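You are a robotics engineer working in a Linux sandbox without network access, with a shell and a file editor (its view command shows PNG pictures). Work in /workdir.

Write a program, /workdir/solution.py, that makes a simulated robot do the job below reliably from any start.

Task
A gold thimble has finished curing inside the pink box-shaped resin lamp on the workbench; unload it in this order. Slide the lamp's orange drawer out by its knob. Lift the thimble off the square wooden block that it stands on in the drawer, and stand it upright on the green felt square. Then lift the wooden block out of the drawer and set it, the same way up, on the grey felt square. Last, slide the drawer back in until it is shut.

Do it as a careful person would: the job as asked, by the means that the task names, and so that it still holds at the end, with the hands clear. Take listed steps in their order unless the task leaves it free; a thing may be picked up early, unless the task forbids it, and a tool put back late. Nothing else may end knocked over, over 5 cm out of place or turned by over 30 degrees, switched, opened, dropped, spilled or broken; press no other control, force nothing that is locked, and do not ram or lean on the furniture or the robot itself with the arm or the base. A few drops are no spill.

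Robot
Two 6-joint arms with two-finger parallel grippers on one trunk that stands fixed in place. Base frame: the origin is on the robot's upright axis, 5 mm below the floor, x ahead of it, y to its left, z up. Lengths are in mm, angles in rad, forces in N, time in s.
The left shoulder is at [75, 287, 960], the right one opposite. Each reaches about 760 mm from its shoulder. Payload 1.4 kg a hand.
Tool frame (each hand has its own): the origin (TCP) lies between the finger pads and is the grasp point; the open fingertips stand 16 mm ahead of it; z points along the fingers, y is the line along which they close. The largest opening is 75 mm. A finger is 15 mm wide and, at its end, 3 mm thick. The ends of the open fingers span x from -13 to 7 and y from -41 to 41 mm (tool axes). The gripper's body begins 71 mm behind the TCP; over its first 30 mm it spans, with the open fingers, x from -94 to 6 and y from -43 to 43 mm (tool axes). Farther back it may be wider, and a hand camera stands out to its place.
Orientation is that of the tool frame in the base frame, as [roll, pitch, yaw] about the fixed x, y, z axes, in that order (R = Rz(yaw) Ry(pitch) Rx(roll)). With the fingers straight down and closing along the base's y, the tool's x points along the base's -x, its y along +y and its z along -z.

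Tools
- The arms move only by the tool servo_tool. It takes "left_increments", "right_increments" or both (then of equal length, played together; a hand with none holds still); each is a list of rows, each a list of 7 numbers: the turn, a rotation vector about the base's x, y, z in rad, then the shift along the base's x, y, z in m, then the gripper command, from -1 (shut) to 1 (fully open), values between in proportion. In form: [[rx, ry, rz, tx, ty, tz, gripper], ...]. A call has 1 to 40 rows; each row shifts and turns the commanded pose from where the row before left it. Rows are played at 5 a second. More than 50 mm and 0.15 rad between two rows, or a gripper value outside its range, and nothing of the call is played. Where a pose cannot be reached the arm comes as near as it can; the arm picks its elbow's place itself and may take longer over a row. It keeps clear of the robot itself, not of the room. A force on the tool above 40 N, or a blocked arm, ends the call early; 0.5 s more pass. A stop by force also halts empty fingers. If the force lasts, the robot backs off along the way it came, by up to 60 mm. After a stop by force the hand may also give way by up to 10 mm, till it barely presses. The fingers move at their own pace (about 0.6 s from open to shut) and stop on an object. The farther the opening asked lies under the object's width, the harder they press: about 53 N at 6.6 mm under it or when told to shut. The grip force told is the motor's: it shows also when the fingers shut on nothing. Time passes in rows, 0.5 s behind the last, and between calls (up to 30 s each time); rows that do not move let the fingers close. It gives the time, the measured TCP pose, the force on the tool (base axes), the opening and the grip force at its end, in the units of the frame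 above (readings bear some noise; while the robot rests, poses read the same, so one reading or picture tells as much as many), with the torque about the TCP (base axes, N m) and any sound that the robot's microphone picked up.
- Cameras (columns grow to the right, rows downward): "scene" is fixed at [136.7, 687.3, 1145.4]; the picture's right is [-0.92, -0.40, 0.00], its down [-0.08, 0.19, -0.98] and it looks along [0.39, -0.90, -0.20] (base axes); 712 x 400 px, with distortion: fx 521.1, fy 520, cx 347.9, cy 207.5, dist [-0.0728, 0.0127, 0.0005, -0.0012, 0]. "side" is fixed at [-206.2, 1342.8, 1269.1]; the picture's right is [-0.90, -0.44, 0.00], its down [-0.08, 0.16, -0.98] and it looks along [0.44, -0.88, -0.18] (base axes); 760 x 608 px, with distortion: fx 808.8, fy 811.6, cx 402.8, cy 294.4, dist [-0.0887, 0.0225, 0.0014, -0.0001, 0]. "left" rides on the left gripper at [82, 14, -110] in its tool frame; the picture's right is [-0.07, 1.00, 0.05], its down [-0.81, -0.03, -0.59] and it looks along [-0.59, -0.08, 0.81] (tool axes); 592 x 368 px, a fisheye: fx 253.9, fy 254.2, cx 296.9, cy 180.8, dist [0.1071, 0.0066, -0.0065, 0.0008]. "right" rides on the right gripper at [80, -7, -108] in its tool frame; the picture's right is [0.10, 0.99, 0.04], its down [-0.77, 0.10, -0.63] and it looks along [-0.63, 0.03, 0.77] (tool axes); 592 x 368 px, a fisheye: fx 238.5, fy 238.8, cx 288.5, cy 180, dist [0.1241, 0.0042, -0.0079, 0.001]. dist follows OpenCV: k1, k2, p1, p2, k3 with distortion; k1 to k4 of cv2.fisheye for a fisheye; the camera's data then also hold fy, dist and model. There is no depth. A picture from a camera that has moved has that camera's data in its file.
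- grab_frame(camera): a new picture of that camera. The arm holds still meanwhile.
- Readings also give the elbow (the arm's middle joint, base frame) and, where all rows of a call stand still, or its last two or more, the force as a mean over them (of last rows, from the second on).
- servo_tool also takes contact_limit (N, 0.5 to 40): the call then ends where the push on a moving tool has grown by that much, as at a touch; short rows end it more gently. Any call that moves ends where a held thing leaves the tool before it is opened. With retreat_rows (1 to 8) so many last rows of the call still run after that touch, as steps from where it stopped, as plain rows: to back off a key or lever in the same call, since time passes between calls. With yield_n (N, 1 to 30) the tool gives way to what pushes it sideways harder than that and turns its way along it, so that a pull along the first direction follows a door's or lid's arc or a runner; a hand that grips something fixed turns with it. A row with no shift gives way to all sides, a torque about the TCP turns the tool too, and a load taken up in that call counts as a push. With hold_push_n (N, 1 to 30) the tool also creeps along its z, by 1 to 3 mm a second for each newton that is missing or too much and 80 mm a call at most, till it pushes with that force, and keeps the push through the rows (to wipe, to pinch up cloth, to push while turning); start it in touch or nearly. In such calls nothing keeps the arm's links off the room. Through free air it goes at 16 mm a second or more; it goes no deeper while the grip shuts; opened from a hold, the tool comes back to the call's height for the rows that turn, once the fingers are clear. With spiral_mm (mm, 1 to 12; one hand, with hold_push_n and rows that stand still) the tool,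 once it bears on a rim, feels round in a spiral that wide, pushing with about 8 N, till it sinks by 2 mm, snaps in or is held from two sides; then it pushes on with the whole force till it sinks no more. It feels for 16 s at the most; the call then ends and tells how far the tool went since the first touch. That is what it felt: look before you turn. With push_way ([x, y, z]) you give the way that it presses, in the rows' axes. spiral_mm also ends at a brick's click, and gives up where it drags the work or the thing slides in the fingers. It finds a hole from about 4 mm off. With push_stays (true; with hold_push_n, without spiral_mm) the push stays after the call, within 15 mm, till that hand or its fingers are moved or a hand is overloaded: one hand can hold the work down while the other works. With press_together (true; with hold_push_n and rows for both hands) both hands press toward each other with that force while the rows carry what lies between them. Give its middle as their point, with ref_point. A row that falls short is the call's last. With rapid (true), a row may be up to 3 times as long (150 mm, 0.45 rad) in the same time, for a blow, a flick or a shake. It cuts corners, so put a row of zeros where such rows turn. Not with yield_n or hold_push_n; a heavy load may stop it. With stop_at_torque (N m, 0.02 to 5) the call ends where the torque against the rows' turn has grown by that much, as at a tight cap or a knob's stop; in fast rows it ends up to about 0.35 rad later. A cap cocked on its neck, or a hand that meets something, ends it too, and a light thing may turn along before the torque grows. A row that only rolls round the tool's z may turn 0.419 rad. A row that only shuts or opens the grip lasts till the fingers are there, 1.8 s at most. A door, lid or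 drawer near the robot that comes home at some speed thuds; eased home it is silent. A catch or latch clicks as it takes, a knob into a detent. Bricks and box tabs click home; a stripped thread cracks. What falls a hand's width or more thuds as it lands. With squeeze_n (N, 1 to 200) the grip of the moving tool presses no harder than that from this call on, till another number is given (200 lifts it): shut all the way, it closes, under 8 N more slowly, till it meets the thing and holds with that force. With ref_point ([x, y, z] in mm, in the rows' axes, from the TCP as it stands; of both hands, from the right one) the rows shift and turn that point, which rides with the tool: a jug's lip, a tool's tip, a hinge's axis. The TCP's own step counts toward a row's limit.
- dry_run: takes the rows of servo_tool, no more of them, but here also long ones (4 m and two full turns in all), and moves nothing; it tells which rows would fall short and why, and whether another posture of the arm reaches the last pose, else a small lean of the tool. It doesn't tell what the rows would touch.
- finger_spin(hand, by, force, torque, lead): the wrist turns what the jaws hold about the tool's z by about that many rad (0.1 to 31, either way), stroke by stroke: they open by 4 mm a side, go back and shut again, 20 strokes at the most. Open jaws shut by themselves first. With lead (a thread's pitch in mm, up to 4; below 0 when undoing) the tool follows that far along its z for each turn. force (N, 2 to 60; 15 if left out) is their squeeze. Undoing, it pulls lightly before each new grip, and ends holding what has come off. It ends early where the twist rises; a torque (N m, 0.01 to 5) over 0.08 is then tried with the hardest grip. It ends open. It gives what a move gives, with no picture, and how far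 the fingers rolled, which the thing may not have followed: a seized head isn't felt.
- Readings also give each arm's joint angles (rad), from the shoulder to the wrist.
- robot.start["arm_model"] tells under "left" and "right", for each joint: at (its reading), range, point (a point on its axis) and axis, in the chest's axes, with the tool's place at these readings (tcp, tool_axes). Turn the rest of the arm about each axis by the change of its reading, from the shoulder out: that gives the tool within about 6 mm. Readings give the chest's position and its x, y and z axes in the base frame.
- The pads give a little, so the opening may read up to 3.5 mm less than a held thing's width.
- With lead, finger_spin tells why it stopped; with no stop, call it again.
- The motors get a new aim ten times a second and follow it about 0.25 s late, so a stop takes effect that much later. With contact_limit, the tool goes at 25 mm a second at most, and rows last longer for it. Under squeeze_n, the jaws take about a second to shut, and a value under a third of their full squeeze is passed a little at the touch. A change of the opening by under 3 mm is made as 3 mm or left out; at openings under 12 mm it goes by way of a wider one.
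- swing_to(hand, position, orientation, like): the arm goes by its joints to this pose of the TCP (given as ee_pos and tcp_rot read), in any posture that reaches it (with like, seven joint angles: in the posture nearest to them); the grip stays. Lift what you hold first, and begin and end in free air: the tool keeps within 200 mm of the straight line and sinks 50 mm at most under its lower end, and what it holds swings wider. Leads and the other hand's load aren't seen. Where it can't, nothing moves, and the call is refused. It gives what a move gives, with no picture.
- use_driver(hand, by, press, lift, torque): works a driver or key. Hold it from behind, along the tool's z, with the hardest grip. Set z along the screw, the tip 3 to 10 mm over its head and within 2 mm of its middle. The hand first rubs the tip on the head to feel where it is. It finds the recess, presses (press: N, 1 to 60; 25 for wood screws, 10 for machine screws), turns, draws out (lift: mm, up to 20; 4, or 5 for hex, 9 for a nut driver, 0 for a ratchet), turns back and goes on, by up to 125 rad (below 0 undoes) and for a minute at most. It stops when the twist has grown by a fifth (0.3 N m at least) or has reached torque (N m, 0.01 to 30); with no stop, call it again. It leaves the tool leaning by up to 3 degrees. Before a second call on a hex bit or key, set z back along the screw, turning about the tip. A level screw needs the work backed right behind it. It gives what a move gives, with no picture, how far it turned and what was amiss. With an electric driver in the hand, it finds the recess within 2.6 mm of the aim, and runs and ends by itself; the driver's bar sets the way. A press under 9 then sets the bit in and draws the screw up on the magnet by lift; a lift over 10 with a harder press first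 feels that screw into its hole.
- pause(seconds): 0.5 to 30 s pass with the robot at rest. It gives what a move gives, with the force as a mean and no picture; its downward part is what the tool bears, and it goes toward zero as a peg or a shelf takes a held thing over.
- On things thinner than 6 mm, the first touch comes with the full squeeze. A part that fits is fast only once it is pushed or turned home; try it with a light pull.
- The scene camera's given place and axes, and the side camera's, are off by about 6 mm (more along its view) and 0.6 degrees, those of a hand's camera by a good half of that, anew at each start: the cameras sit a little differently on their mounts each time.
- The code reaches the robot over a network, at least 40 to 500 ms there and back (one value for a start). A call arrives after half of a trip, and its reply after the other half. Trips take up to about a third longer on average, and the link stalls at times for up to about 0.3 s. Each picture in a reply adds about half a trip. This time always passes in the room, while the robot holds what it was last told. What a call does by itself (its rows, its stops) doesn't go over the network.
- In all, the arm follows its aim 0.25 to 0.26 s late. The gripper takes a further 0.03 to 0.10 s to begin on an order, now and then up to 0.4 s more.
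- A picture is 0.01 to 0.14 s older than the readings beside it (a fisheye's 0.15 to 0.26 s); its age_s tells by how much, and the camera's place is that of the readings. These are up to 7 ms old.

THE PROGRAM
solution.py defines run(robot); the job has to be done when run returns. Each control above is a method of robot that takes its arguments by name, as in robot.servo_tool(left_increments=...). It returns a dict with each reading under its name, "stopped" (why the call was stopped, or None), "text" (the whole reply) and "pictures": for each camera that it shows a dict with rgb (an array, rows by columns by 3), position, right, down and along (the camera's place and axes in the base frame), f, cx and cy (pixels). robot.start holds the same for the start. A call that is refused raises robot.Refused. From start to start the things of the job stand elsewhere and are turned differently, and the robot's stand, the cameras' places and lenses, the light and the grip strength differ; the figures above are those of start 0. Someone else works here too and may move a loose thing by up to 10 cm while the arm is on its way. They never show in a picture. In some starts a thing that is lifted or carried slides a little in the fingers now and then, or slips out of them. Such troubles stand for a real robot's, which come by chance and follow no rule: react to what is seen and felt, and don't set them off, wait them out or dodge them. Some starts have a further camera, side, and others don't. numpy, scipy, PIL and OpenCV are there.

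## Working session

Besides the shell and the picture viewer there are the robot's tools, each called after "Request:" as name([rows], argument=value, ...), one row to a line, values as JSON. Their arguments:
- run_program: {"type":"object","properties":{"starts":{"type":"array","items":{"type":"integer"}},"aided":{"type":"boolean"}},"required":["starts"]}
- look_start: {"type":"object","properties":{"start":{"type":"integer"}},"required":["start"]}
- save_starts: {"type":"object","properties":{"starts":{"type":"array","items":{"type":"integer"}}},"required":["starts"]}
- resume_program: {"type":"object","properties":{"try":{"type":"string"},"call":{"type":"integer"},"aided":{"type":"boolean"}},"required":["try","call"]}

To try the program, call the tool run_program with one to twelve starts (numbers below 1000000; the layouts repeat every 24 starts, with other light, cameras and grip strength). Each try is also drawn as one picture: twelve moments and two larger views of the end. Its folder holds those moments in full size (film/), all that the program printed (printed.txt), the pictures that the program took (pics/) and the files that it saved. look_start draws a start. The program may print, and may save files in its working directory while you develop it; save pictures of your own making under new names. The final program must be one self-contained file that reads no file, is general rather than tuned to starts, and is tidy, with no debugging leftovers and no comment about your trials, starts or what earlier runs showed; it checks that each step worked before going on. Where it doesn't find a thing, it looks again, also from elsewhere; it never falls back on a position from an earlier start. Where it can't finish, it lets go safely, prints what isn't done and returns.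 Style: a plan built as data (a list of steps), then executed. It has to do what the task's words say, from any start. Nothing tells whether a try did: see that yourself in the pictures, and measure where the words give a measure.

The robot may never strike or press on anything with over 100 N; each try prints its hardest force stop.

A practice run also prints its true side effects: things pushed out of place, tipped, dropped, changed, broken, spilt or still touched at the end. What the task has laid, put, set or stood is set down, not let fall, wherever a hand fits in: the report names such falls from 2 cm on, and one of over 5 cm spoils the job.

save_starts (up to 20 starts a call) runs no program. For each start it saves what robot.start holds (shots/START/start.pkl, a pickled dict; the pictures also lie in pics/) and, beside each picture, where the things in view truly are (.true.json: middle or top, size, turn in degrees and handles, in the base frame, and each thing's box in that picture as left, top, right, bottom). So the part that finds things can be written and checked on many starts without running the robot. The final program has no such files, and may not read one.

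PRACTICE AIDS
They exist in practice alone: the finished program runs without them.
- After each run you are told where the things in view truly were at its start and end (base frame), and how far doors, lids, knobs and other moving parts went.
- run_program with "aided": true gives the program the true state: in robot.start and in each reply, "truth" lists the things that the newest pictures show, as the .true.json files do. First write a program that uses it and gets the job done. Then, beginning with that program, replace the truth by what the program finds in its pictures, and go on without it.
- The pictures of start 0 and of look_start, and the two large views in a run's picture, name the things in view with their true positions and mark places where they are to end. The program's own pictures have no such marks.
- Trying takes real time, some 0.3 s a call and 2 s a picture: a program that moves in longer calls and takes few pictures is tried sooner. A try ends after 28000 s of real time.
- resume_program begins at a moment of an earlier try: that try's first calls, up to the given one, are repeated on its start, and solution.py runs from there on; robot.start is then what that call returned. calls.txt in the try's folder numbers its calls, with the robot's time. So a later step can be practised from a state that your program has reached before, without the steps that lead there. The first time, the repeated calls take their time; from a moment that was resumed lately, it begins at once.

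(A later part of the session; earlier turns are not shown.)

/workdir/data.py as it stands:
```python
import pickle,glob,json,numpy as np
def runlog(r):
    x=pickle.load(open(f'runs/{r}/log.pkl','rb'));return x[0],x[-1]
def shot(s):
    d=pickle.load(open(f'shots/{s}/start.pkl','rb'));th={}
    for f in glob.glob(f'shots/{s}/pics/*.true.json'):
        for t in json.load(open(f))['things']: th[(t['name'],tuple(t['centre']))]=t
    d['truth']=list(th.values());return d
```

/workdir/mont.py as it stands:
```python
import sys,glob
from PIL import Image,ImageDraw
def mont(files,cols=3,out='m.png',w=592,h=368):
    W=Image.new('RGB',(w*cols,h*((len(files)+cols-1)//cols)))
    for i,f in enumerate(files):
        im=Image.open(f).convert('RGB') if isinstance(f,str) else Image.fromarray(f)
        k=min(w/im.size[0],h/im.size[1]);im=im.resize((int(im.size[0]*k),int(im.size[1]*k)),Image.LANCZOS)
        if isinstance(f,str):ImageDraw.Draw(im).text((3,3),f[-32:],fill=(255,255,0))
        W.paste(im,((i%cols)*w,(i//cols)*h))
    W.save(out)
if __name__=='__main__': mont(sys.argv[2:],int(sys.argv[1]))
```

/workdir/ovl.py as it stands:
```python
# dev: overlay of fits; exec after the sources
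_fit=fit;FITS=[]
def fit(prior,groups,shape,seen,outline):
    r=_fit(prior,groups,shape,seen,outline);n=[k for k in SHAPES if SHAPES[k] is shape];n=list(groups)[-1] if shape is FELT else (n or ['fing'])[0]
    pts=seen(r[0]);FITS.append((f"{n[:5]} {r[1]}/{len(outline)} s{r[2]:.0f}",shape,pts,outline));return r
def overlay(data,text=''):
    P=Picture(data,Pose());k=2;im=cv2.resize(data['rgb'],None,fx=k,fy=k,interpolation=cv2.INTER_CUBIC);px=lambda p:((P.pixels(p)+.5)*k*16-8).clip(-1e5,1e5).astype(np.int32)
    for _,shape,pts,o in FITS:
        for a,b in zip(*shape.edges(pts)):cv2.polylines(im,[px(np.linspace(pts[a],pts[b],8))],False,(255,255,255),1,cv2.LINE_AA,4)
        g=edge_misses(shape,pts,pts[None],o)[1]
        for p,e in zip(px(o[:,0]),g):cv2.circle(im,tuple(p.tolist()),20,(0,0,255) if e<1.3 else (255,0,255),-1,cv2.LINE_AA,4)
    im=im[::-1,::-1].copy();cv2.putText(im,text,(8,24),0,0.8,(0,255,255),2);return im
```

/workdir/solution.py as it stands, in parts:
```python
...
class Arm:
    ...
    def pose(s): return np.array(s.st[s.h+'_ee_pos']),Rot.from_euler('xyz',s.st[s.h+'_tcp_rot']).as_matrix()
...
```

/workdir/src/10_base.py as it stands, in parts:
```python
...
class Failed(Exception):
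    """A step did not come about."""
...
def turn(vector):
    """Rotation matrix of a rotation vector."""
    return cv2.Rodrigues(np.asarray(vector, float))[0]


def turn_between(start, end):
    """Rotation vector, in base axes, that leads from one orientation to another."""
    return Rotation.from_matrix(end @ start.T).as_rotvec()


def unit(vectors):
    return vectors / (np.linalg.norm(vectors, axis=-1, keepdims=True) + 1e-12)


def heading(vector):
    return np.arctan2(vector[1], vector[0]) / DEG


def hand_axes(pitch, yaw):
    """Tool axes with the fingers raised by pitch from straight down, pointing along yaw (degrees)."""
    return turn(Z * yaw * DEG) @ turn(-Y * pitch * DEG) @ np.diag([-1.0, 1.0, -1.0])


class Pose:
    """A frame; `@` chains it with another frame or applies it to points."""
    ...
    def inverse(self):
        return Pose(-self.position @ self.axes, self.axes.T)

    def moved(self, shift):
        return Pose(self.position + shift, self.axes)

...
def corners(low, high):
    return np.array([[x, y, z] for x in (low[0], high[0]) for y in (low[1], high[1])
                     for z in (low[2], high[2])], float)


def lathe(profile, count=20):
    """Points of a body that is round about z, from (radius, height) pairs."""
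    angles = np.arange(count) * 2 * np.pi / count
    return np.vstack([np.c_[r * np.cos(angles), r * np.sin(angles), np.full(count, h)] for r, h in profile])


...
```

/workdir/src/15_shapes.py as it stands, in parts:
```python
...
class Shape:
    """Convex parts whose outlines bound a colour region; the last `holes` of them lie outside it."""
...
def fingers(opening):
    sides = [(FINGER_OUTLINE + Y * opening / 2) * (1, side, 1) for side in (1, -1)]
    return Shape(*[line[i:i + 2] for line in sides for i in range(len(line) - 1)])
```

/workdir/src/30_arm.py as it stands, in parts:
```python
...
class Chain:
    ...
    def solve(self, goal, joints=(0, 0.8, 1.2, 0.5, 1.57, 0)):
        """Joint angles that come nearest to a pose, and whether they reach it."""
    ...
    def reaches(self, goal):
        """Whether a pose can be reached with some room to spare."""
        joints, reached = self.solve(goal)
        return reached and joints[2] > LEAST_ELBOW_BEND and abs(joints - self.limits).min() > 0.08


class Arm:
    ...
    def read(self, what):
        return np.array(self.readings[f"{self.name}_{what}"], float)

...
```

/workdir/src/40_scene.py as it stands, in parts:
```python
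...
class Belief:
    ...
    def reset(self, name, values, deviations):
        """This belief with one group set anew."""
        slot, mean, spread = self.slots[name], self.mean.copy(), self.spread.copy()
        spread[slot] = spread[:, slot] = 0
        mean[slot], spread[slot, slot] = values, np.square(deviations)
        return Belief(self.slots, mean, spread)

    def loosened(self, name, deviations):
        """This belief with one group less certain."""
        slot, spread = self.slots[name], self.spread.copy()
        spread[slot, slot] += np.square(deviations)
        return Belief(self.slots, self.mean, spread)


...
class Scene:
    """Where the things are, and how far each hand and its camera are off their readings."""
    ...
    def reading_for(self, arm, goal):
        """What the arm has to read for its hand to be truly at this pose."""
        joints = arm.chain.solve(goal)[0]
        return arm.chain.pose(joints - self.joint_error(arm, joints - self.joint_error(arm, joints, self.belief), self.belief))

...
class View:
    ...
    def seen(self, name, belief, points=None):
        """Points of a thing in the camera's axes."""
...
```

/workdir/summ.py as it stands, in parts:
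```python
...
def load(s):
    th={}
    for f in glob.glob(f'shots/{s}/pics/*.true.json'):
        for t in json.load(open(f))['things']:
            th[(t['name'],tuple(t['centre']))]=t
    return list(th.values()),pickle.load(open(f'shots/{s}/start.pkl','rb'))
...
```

```bash
cd /workdir && cat > ed.py <<'E'
def sub(f,a,b):
    import glob
    f=glob.glob(f'src/{f}*')[0] if f.isdigit() else f
    s=open(f).read();assert s.count(a)==1,(f,s.count(a),a);open(f,'w').write(s.replace(a,b))
E
python - <<'E'
from ed import sub
sub('40',''', "display": [4, 1, 10, 10]}''','}')
sub('40','''        return ["bench"] + {"drawer": ["lamp", "slide"], "lamp": ["lamp", "display"]}.get(name, [name])''','''        return ["bench", "lamp", "slide"] if name == "drawer" else ["bench", name]''')
sub('40','''        elif name == "lamp":
            shift, stretch = np.split(belief["display"], 2)
            points = points + np.r_[0, shift] + (points - points.mean(0)) * np.r_[0, stretch] / 100
''','')
sub('15','corners([26.2, 27, 67.9], [26.3, 58, 82.9])','corners([26.4, 22.5, 67.9], [26.5, 57.8, 82.9])')
E
cat > src/50_plan.py <<'E'
# ---------------------------------------------------------------- choosing hand poses

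# For each thing: where the fingertips go (ahead of its middle, over its foot), the opening, the grip in N,
# and the widths at which the fingers may stop on it.
GRIPS = {
    "thimble": dict(ahead=1.5, height=4.5, opening=40, squeeze=20, widths=(10, 24)),
    "block": dict(ahead=4, height=9, opening=WIDE_OPEN, squeeze=30, widths=(43, 56)),
    "knob": dict(opening=42, squeeze=35, widths=(16, 25)),
}
SOLIDS = [("lamp", HOUSING), ("drawer", FRONT_PLATE), ("drawer", ([22, -72, 7], [160, 72, 13])),
          ("drawer", (KNOB - (6, 10, 10), KNOB + (20, 10, 10))), ("bench", ([0, -1000, -50], [1000, 1000, 0])),
          ("thimble", ([-9, -9, 0], [9, 9, 23])), ("block", BLOCK)]
HULLS = {"thimble": lathe([(10, 2), (9, 10), (7, 20)], 12),
         "block": np.array([[x, y, z] for x in np.linspace(-25, 25, 6) for y in np.linspace(-25, 25, 6) for z in (2, 24)])}
CAMERA_RADIUS = 20
CLUTTER_HEIGHT = 9


def distance_to_solids(scene, points, apart=()):
    """Each point's distance to the nearest known solid, except those named."""
    nearest = np.full(len(points), np.inf)
    for name, (low, high) in SOLIDS:
        if name not in apart:
            local = scene.pose(name).inverse() @ points
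            outside = np.maximum(low - local, local - high)
            nearest = np.minimum(nearest, np.linalg.norm(outside.clip(0), axis=1) + outside.max(1).clip(max=0))
    return nearest


def crowding(scene, arm, pose, opening, apart):
    """By how many mm a hand's fingers and camera come too near to other things."""
    edges = fingers(opening).points.reshape(-1, 2, 3)
    finger_points = np.linspace(edges[:, 0], edges[:, 1], 5).reshape(-1, 3)
    camera = pose @ [arm.camera_place]
    rooms = [distance_to_solids(scene, pose @ finger_points, apart).min(),
             distance_to_solids(scene, camera).min() - CAMERA_RADIUS,
             camera[0, 2] - scene.belief["bench"][0] - CLUTTER_HEIGHT - CAMERA_RADIUS]
    return sum(max(0, 5 - room) for room in rooms)


def first_in_reach(choices):
    """Of (cost, arm, poses, choice) entries, the cheapest choice whose poses its arm all reaches."""
    for _, arm, poses, choice in sorted(choices, key=lambda entry: entry[0]):
        if all(arm.chain.reaches(pose) for pose in poses):
            return choice
    raise Failed("it is out of reach")


def bearing(arm, position):
    return heading(position - arm.chain.points[0])


def fingertips_at(position, axes):
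    return Pose(position - axes @ FINGERTIP, axes)


def plan_rest(scene, arm):
    """Where, in the lamp's frame, the steadying hand rests: on the front left of the top, far from the start key."""
    lamp, spot = scene.pose("lamp"), np.array([55, 40, HOUSING[1][2]])
    yaw = min(-28, bearing(arm, lamp @ spot) - heading(lamp.axes[:, 0]))
    rests = {pitch: fingertips_at(spot, hand_axes(pitch, yaw)) for pitch in range(42, 85, 3)}
    return first_in_reach((pitch, arm, [lamp @ rest, lamp @ rest.moved(Z * 20)], rest) for pitch, rest in rests.items())


def plan_knob_grasp(scene, arm):
    """The grasp on the knob, in the drawer's frame, rolled away from the steadying hand."""
    lamp, choices = scene.pose("lamp"), []
    for pitch in range(38, 66, 3):
        for yaw in (0, 6, 12):
            axes = turn(X * 40 * DEG) @ hand_axes(pitch, yaw)
            grasp = Pose(KNOB - 6 * axes[:, 2], axes)
            stroke = [lamp @ grasp.moved(-X * slide) for slide in np.linspace(0, TRAVEL, 8)]
            crowded = max(crowding(scene, arm, pose, GRIPS["knob"]["opening"], ["drawer", "lamp"]) for pose in stroke)
            choices.append((pitch + yaw + 3 * crowded, arm, stroke[:1], grasp))
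    return first_in_reach(choices)


def plan_grasp(scene, name, felt):
    """The arm and its grasp, in the thing's frame, with which a thing can be taken to its felt."""
    thing, grip, choices = scene.pose(name), GRIPS[name], []
    facing, target = heading(thing.axes[:, 0]), scene.pose(felt).position
    for arm in scene.arms.values():
        straight = bearing(arm, thing.position)
        if name == "block":
            square = facing + 90 * round((straight - facing) / 90)
            yaws = {square + skew * np.sign(straight - square): skew for skew in (0, 6, 12)}
        else:
            yaws = {straight + swing: abs(swing) / 5 for swing in (0, -15, 15)}
        for yaw, cost in yaws.items():
            tips = thing.position + turn(Z * yaw * DEG) @ (grip["ahead"], 0, grip["height"])
            for pitch in range(30, 61, 3):
                grasp = fingertips_at(tips, hand_axes(pitch, yaw))
                over_felt = fingertips_at(target + Z * 70, hand_axes(pitch, bearing(arm, target)))
                crowded = crowding(scene, arm, grasp, grip["opening"], ["thimble", "block"])
                stretch = np.linalg.norm(target - arm.chain.points[0]) / 20
                choices.append((pitch + cost + stretch + 3 * crowded, arm, [grasp, grasp.moved(Z * 30), over_felt],
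                                (arm, thing.inverse() @ grasp)))
    return first_in_reach(choices)


def plan_set_down(scene, arm, name, felt, opening):
    """Where, in the felt's frame, the held thing is to stand: as near to the middle as the drawer allows."""
    patch, choices = scene.pose(felt), []
    grasp = scene.pose(name).inverse() @ scene.pose(arm.name)
    straight = bearing(arm, patch.position) - heading(np.cross(grasp.axes[:, 1], Z))
    offsets = sorted(np.mgrid[-27:28:3, -27:28:3].reshape(2, -1).T, key=np.linalg.norm)
    for swing in range(-45, 46, 15):
        for lean in (0, 5, 10):
            upright = turn(Z * (straight + swing) * DEG)
            axes = turn(upright @ grasp.axes[:, 1] * lean * DEG) @ upright
            for offset in offsets:
                stand = Pose(patch @ np.r_[offset, FELT_TOP], axes)
                room = distance_to_solids(scene, stand @ HULLS[name], [name, "bench"]).min()
                if room < 0:
                    continue
                crowded = max(0, 6 - room) + crowding(scene, arm, stand @ grasp, opening, [name])
                choices.append((np.linalg.norm(offset) + abs(swing) / 10 + lean + 3 * crowded, arm,
                                [stand @ grasp, stand.moved(Z * 30) @ grasp], patch.inverse() @ stand))
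                if not crowded:
                    break
    return first_in_reach(choices)


E
cat > src/60_job.py <<'E'
# ---------------------------------------------------------------- the steps

# Places for the left hand to look from, mirrored for the right: position, pitch, yaw.
LOOKOUTS = [((380, 240, 1050), 30, -35), ((400, 200, 1050), 45, -20), ((330, 170, 1050), 18, -10)]
SAFE_HEIGHT = 1000
CARRY_HEIGHT = 70
STEADY_FORCE = 18


class Job:
    """The steps of the job. Each checks its outcome and raises Failed if it did not come about."""

    def __init__(self, robot):
        readings = dict(robot.start)
        self.left, self.right = Arm(robot, "left", readings), Arm(robot, "right", readings)
        self.scene = Scene(robot, {"left": self.left, "right": self.right})

    def go(self, arm, *goals, stride=25):
        if not arm.move([self.scene.reading_for(arm, goal) for goal in goals], stride):
            raise Failed(f"the {arm.name} hand was stopped on its way")

    def hand(self, arm):
        return self.scene.pose(arm.name)

    def see(self, arm, name):
        if name not in self.scene.look(arm):
            raise Failed(f"the {name} is not to be seen")

    def park(self, arm, lookout=LOOKOUTS[0]):
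        (x, y, z), pitch, yaw = lookout
        start = self.hand(arm)
        goal = Pose((x, y * arm.side, z), hand_axes(pitch, yaw * arm.side))
        rise = max(0, SAFE_HEIGHT - start.position[2])
        arm.asked_opening = WIDE_OPEN
        self.go(arm, start.moved(Z * rise - X * rise / 4), goal, stride=30)

    def survey(self, needed):
        """Look from both hands, from one place after another, till these things have been seen."""
        missing = set(needed)
        for lookout in LOOKOUTS:
            for arm in (self.left, self.right):
                self.park(arm, lookout)
                missing -= self.scene.look(arm)
            if not missing:
                return
        raise Failed("not found: " + ", ".join(sorted(missing)))

    def approach(self, arm, name, goal, standoffs, sight=None):
        """Come up to a pose in a thing's frame, looking at the thing from each stand-off (back, up)."""
        for back, up in standoffs:
            for _ in range(3):
                aim = self.scene.pose(name) @ goal
                ahead = unit(np.cross(aim.axes[:, 1], Z))
                self.go(arm, aim.moved(Z * up - ahead * back), stride=20)
                self.see(arm, sight or name)
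                if np.linalg.norm((self.scene.pose(name) @ goal).position - aim.position) < 25:
                    break
        self.go(arm, self.scene.pose(name) @ goal, stride=6)

    def steady_lamp(self):
        """Press on the lamp's top with the left hand, since the lamp stands loose."""
        scene, arm = self.scene, self.left
        rest = plan_rest(scene, arm)
        arm.asked_opening = 0
        self.approach(arm, "lamp", rest, [(80, 45), (10, 16)], sight="drawer")
        arm.press(-Z * 2)
        scene.look(arm)
        arm.press(-Z * STEADY_FORCE)

    def release_lamp(self):
        arm = self.left
        arm.press(np.zeros(3))
        self.go(arm, self.hand(arm).moved(Z * 35 - X * 10), stride=12)
        self.park(arm)

    def close_on(self, arm, name):
        width = arm.grip(0, squeeze_n=GRIPS[name]["squeeze"])
        low, high = GRIPS[name]["widths"]
        if not low < width < high:
            raise Failed(f"the fingers missed the {name}")
        return width

    def slide_drawer(self, stops):
        """Take the knob and slide the drawer through these openings while the other hand steadies the lamp."""
        scene, arm = self.scene, self.right
        self.steady_lamp()
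        grasp = plan_knob_grasp(scene, arm)
        arm.asked_opening = GRIPS["knob"]["opening"]
        self.approach(arm, "drawer", grasp, [(60, 60), (22, 22)])
        self.close_on(arm, "knob")
        for stop in stops:
            before, inward = self.hand(arm), scene.pose("lamp").axes[:, 0]
            self.go(arm, before.moved(inward * (scene.slide - stop)), stride=6)
            drawn = (before.position - self.hand(arm).position) @ inward
            scene.belief = scene.belief.reset("slide", scene.slide + drawn, abs(drawn) / 2 + 1).loosened("lamp", [abs(drawn) / 2, 3, 2])
            scene.look(arm)
        arm.grip(GRIPS["knob"]["opening"])
        self.go(arm, self.hand(arm).moved(Z * 30 - inward * 20), stride=10)
        self.park(arm)
        self.release_lamp()
        scene.belief = scene.belief.loosened("slide", 2).loosened("lamp", [3, 3, 1])
        scene.look(self.left)

    def pick(self, name, felt):
        scene = self.scene
        arm, grasp = plan_grasp(scene, name, felt)
        arm.asked_opening = GRIPS[name]["opening"]
        self.approach(arm, name, grasp, [(40, 75), (10, 36)])
        self.close_on(arm, name)
        scene.hand_over(name, arm.name, [2, 2, 2, 4, 4, 4])
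        foot = scene.pose(name).position[2] - scene.belief["bench"][0]
        start = self.hand(arm)
        self.go(arm, start.moved(Z * 20), start.moved(Z * (CARRY_HEIGHT - foot) - X * 8), stride=10)
        scene.look(arm)

    def place(self, name, felt):
        scene = self.scene
        arm = scene.arms[scene.carrier[name]]
        opening = min(WIDE_OPEN, arm.read("grip_width") + 14)
        for up in (CARRY_HEIGHT - FELT_TOP, 25, -3):
            stand = scene.pose(felt) @ plan_set_down(scene, arm, name, felt, opening)
            self.go(arm, stand.moved(Z * up) @ scene.pose(name).inverse() @ self.hand(arm), stride=18 if up > 30 else 6)
            scene.look(arm)
        arm.grip(opening)
        scene.hand_over(name, "bench", [4, 4, 2, 2, 2, 4])
        self.go(arm, self.hand(arm).moved(Z * 40 - X * 8), stride=8)
        scene.look(arm)
        self.park(arm)
        scene.look(arm)


PLAN = [
    ("find the lamp and the felts", Job.survey, (["drawer", "green felt", "grey felt"],)),
    ("slide the drawer out", Job.slide_drawer, ([15, 45, 80, 101],)),
    ("lift the thimble off the block", Job.pick, ("thimble", "green felt")),
    ("stand the thimble on the green felt", Job.place, ("thimble", "green felt")),
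    ("lift the block out of the drawer", Job.pick, ("block", "grey felt")),
    ("set the block on the grey felt", Job.place, ("block", "grey felt")),
    ("slide the drawer shut", Job.slide_drawer, ([70, 30, 5, -3],)),
]


def run(robot):
    job = Job(robot)
    for words, step, arguments in PLAN:
        print(words)
        step(job, *arguments)
E
python - <<'E'
from ed import sub
sub('30','''        self.asked_opening = WIDE_OPEN

''','''        self.asked_opening = WIDE_OPEN
        self.camera_place = self.pose().inverse() @ readings["pictures"][name]["position"]

''')
sub('40','''    def look(self, arm):''','''    def hand_over(self, name, carrier, deviations):
        """From now on the thing rides with this hand, or stands on the bench."""
        local = self.pose(carrier).inverse() @ self.pose(name)
        self.carrier[name] = carrier
        self.belief = self.belief.reset(name, np.r_[local.position, turn_between(np.eye(3), local.axes) / DEG], deviations)

    def look(self, arm):''')
E
cat > dev.py <<'E'

# ---- dev harness: logs every call, prints estimates against the truth
import pickle,traceback,sys
np.set_printoptions(linewidth=250,suppress=True,precision=1)
CALLS=[];LOOKS=[];TR={}
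class Spy:
    def __init__(s,r):s.r=r;s.start=r.start;s.Refused=r.Refused
    def servo_tool(s,**k):
        o=s.r.servo_tool(**k);CALLS.append(('servo',k,{a:b for a,b in o.items() if a!='pictures'}))
        ex={a:b for a,b in o.items() if a not in s.start and 'allow a turn' not in a and 'mean force' not in a and 'stops so' not in a}
        if ex or o['stopped']:print('   !!',o['stopped'],ex)
        return o
    def grab_frame(s,**k):
        o=s.r.grab_frame(**k);CALLS.append(('grab',k,dict(o)))
        for t in o.get('truth',[]):TR[t['name']]=t
        return o
_look=Scene.look
def look(S,arm,*a,**k):
    FITS.clear();h0=S.pose(arm.name).inverse();b={n:h0@S.pose(n).position for n in SHAPES};seen=_look(S,arm,*a,**k);h=S.pose(arm.name).inverse();o=CALLS[-1][2];T={t['name']:t for t in o.get('truth',[])}
    LOOKS.append((arm.name,o['pictures'][arm.name],[(f[0],f[1].parts,f[1].senses,f[2],f[3]) for f in FITS]))
    print(f'  L{len(LOOKS)-1}',arm.name[0],'|',', '.join(f[0] for f in FITS),'| jump',*[f"{n[:5]} {np.linalg.norm(h@S.pose(n).position-b[n]):.1f}" for n in sorted(seen)],'| slide %.1f'%S.slide,'lamp',S.belief['lamp'])
    tr=T.get('resin lamp tray')
    if tr:
        u=-unit(np.array(tr['axis']));print('       true slide',tr['now'],'lamp',(np.array(tr['handles'][0])+u*tr['now']),'%.1f'%heading(u),*[f"{n[-5:]} {T[n]['centre'][:2]} z{T[n]['foot_top_z'][0]-TR.setdefault('z',tr['handles'][0][2]-35):.0f} t{T[n]['tilt']}" for n in('thimble','printing block') if n in T])
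    for n in('thimble','block'):
        t=T.get(n if n=='thimble' else 'printing block')
        if S.carrier[n]!='drawer' and (n in seen or S.carrier[n]==arm.name):
            p=S.pose(n);print('       est',n,S.carrier[n],p.position-Z*S.belief['bench'],'tilt %.0f'%(np.arccos(min(1,p.axes[2,2]))/DEG),'true',t and (t['centre'][:2],t['foot_top_z'][0]-TR['z'],t['tilt']))
    return seen
Scene.look=look
_move=Arm.move
def move(A,goals,*a,**k):
    r=_move(A,goals,*a,**k);g=goals[-1];p=A.pose()
    print('  go',A.name[0],'t%.0f'%A.readings['time'],g.position.round(),'pitch %.0f yaw %.0f'%(np.arccos(-g.axes[2,2])/DEG,heading(g.axes[:,2])),'err',p.position-g.position,turn_between(g.axes,p.axes)/DEG,'F',A.read('ft_force'),'w',A.read('grip_width'));return r
Arm.move=move
_press=Arm.press
def press(A,f,*a,**k):
    p=A.pose();r=_press(A,f,*a,**k);print('  press',A.name[0],f,'moved',A.pose().position-p.position,turn_between(p.axes,A.pose().axes)/DEG,'F',A.read('ft_force'));return r
Arm.press=press
_grip=Arm.grip
def grip(A,*a,**k):
    p=A.pose();r=_grip(A,*a,**k);print('  grip',A.name[0],a,r,A.read('finger_force'),'moved',A.pose().position-p.position);return r
Arm.grip=grip
_run=run
def run(robot):
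    try:_run(Spy(robot))
    except Exception:print('EXC',traceback.format_exc()[-700:])
    finally:
        if not getattr(robot,'replay',0):pickle.dump((CALLS,LOOKS,dict(robot.start)),open('log.pkl','wb'));print(' '*3000)
E
cat > build.sh <<'E'
#!/bin/sh
cd /workdir
if [ "$1" = dev ]; then cat src/*.py ovl.py dev.py $2 > solution.py; else cat src/*.py > solution.py; fi
python -m py_compile solution.py && wc -l solution.py
E
chmod +x build.sh; ./build.sh dev
cat > sh2.py <<'E'
# sh2.py RUN idx.. : overlays of logged looks -> m.png
import sys,glob,pickle
from mont import mont
for f in sorted(glob.glob('src/[1-4]*.py'))+['ovl.py']:exec(compile(open(f).read(),f,'exec'))
ims=[];raw='raw' in sys.argv
for a in sys.argv[1:]:
    if '_' in a:run=a;L=pickle.load(open(f'runs/{a}/log.pkl','rb'))[1]
    elif a!='raw':
        c,d,F=L[int(a)];FITS.clear()
        for n,parts,senses,pts,o in([] if raw else F):
            s=Shape(pts);s.parts,s.senses=parts,senses;FITS.append((n,s,pts,o))
        ims.append(overlay(d,f'{run} L{a} {c}'))
mont(ims,2,w=900,h=560) if len(ims)<=4 else mont(ims,3,w=640,h=398)
E
cat > plantest.py <<'E'
import sys,time
from data import *
for f in sorted(glob.glob('src/[1-5]*.py')):exec(compile(open(f).read(),f,'exec'))
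np.set_printoptions(linewidth=220,suppress=True,precision=0)
class R:pass
_f=first_in_reach
def first_in_reach(ch):
    ch=list(ch);r=_f(ch);global COST;COST=[c[0] for c in ch if c[3] is r][0];return r
pit=lambda p:'%.0f/%.0f'%(np.arccos(-p.axes[2,2])/DEG,heading(p.axes[:,2]))
for s in range(24):
    st=shot(s);r=R();r.start=st;arms={n:Arm(r,n,dict(st)) for n in('left','right')};S=Scene(r,arms);T=st['truth'];t0=time.time()
    tr=[t for t in T if t['name']=='resin lamp tray'][0];k=tr['handles'][0];B=S.belief
    B.mean[B.slots['lamp']]=k[0],k[1],heading(-np.array(tr['axis']));B.mean[B.slots['bench']]=k[2]-35;B.mean[B.slots['slide']]=88 if s in(9,16,17,19,21) else 102
    for n,f in zip(('green felt','grey felt'),sorted([t for t in T if t['name']=='felt patch'],key=lambda t:t['centre'][1])):B.mean[B.slots[n]]=*f['centre'][:2],f['yaw']
    out=[s,'rest',pit(plan_rest(S,arms['left']))]
    try:
      for n,f,w in(('thimble','green felt',30),('block','grey felt',63)):
        a,g=plan_grasp(S,n,f);h=S.pose(n)@g;out+=['|',n[:3],a.name[0],pit(g),'cr%.0f'%crowding(S,a,h,GRIPS[n]['opening'],['thimble','block'])]
        q=a.chain.solve(h)[0];a.joints=lambda q=q:q;S.hand_over(n,a.name,[1]*6)
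        p=S.pose(f)@plan_set_down(S,a,n,f,w);out+=['->',(p.position-S.pose(f).position)[:2],pit(p@g),'cr%.0f'%crowding(S,a,p@g,w,[n]),'c%.0f'%COST]
        S.carrier[n]='bench';S.belief=S.belief.reset(n,np.r_[p.position[:2],6,0,0,heading(p.axes[:,0])],1)
      g=plan_knob_grasp(S,arms['right']);out+=['| knob',pit(g),'c%.0f'%COST,'cam',g@arms['right'].camera_place]
    except Failed as e:out+=[e]
    print(*out,'%.1fs'%(time.time()-t0))
E
python plantest.py
```

```text
939 solution.py
0 rest 63/-28 | thi r 51/31 cr0 -> [0. 0.] 46/20 cr0 c5 | blo l 48/-0 cr0 -> [0. 0.] 48/-14 cr0 c0 | knob 53/39 c38 cam [-132.  -31.   61.] 2.5s
1 rest 51/-28 | thi r 39/26 cr0 -> [0. 0.] 39/10 cr0 c0 | blo l 39/-0 cr0 -> [0. 0.] 39/-24 cr0 c0 | knob 53/39 c38 cam [-135.  -29.   62.] 0.2s
2 rest 63/-28 | thi r 30/26 cr0 -> [0. 0.] 30/8 cr0 c0 | blo r 30/0 cr0 -> [2. 2.] 30/34 cr0 c3 | knob 53/39 c38 cam [-134.  -35.   58.] 0.5s
3 rest 63/-28 | thi r 39/24 cr0 -> [0. 0.] 39/20 cr0 c0 | blo r 42/0 cr0 -> [0. 0.] 42/40 cr0 c0 | knob 53/39 c38 cam [-140.  -30.   59.] 0.3s
4 rest 69/-28 | thi r 33/27 cr0 -> [0. 0.] 33/2 cr0 c0 | blo r 33/-0 cr0 -> [0. 0.] 33/48 cr1 c4 | knob 53/39 c38 cam [-134.  -29.   60.] 0.5s
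5 rest 57/-28 | thi l 45/-27 cr0 -> [0. 0.] 45/-48 cr0 c0 | blo l 42/0 cr0 -> [0. 0.] 42/-16 cr0 c0 | knob 59/31 c47 cam [-142.  -18.   39.] 0.5s
6 rest 57/-28 | thi r 45/28 cr0 -> [0. 0.] 45/11 cr0 c0 | blo l 45/-0 cr0 -> [0. 0.] 45/-10 cr0 c0 | knob 53/39 c38 cam [-130.  -37.   58.] 0.3s
7 rest 60/-28 | thi r 51/31 cr0 -> [0. 0.] 46/19 cr0 c5 | blo l 45/-0 cr0 -> [0. 0.] 45/-15 cr0 c0 | knob 53/39 c38 cam [-136.  -32.   58.] 2.5s
8 rest 60/-28 | thi r 48/23 cr0 -> [0. 0.] 48/20 cr0 c0 | blo l 51/-0 cr0 -> [0. 0.] 46/-7 cr0 c5 | knob 53/39 c38 cam [-136.  -28.   63.] 2.5s
9 rest 66/-28 | thi r 45/25 cr0 -> [0. 0.] 45/24 cr0 c0 | blo r 48/-0 cr0 -> [0. 0.] 48/46 cr0 c0 | knob 53/39 c55 cam [-132.  -33.   61.] 0.5s
10 rest 57/-28 | thi l 42/-27 cr0 -> [0. 0.] 42/-42 cr0 c0 | blo l 45/-0 cr0 -> [0. 0.] 45/-1 cr0 c0 | knob 61/28 c54 cam [-142.  -16.   33.] 0.4s
11 rest 66/-28 | thi r 57/22 cr0 -> [0. 0.] 47/11 cr0 c10 | blo l 54/-0 cr1 -> [0. 0.] 49/-12 cr0 c5 | knob 61/28 c50 cam [-139.   -9.   39.] 6.8s
12 rest 72/-28 | thi r 48/22 cr0 -> [0. 0.] 48/6 cr0 c0 | blo r 51/0 cr0 -> [-2.  6.] 51/4 cr0 c11 | knob 55/36 c41 cam [-134.  -26.   54.] 2.2s
13 rest 48/-28 | thi r 42/33 cr0 -> [0. 0.] 42/17 cr0 c0 | blo l 33/0 cr0 -> [0. 0.] 33/-6 cr0 c0 | knob 53/39 c38 cam [-135.  -27.   59.] 0.2s
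14 rest 69/-28 | thi r 51/25 cr0 -> [0. 0.] 46/19 cr0 c5 | blo l 54/-6 cr5 -> [0. 0.] 49/-9 cr0 c5 | knob 53/39 c38 cam [-140.  -30.   57.] 4.5s
15 rest 72/-28 | thi r 42/27 cr0 -> [0. 0.] 42/15 cr0 c0 | blo r 45/-0 cr0 -> [0. 0.] 45/43 cr0 c0 | knob 53/39 c38 cam [-136.  -26.   60.] 0.4s
16 rest 60/-28 | thi r 48/24 cr0 -> [0. 0.] 48/28 cr0 c0 | blo l 51/-0 cr0 -> [0. 0.] 51/-8 cr0 c0 | knob 53/39 c63 cam [-134.  -31.   58.] 0.4s
17 rest 60/-28 | thi r 39/30 cr0 -> [0. 0.] 39/29 cr0 c0 | blo r 39/0 cr0 -> [0. 0.] 39/43 cr0 c0 | knob 59/45 c71 cam [-128.  -55.   38.] 0.3s
18 rest 60/-28 | thi r 45/32 cr0 -> [0. 0.] 45/23 cr0 c0 | blo l 45/0 cr0 -> [0. 0.] 45/-10 cr0 c0 | knob 53/39 c38 cam [-134.  -30.   58.] 0.3s
19 rest 63/-28 | thi l 51/-32 cr0 -> [ -9. -17.] 46/-30 cr0 c24 | blo l 51/-12 cr0 -> [0. 0.] 46/-10 cr0 c5 | knob 58/39 c80 cam [-136.  -40.   42.] 4.6s
20 rest 57/-28 | thi r 33/26 cr0 -> [0. 0.] 33/13 cr0 c0 | blo r 36/-0 cr0 -> [0. 0.] 36/48 cr0 c0 | knob 53/39 c38 cam [-130.  -34.   59.] 0.2s
21 rest 69/-28 | thi r 48/29 cr0 -> [0. 0.] 48/20 cr0 c0 | blo r 51/-0 cr0 -> [-10.   8.] 51/32 cr0 c14 | knob 53/39 c38 cam [-131.  -34.   56.] 2.1s
22 rest 60/-28 | thi r 54/27 cr0 -> [0. 0.] 44/17 cr0 c10 | blo l 45/-0 cr0 -> [0. 0.] 45/-18 cr0 c0 | knob 57/34 c44 cam [-136.  -19.   47.] 4.4s
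23 rest 57/-28 | thi r 45/30 cr0 -> [0. 0.] 45/12 cr0 c0 | blo l 45/-0 cr0 -> [0. 0.] 45/-22 cr0 c0 | knob 53/39 c38 cam [-134.  -38.   58.] 0.3s
```

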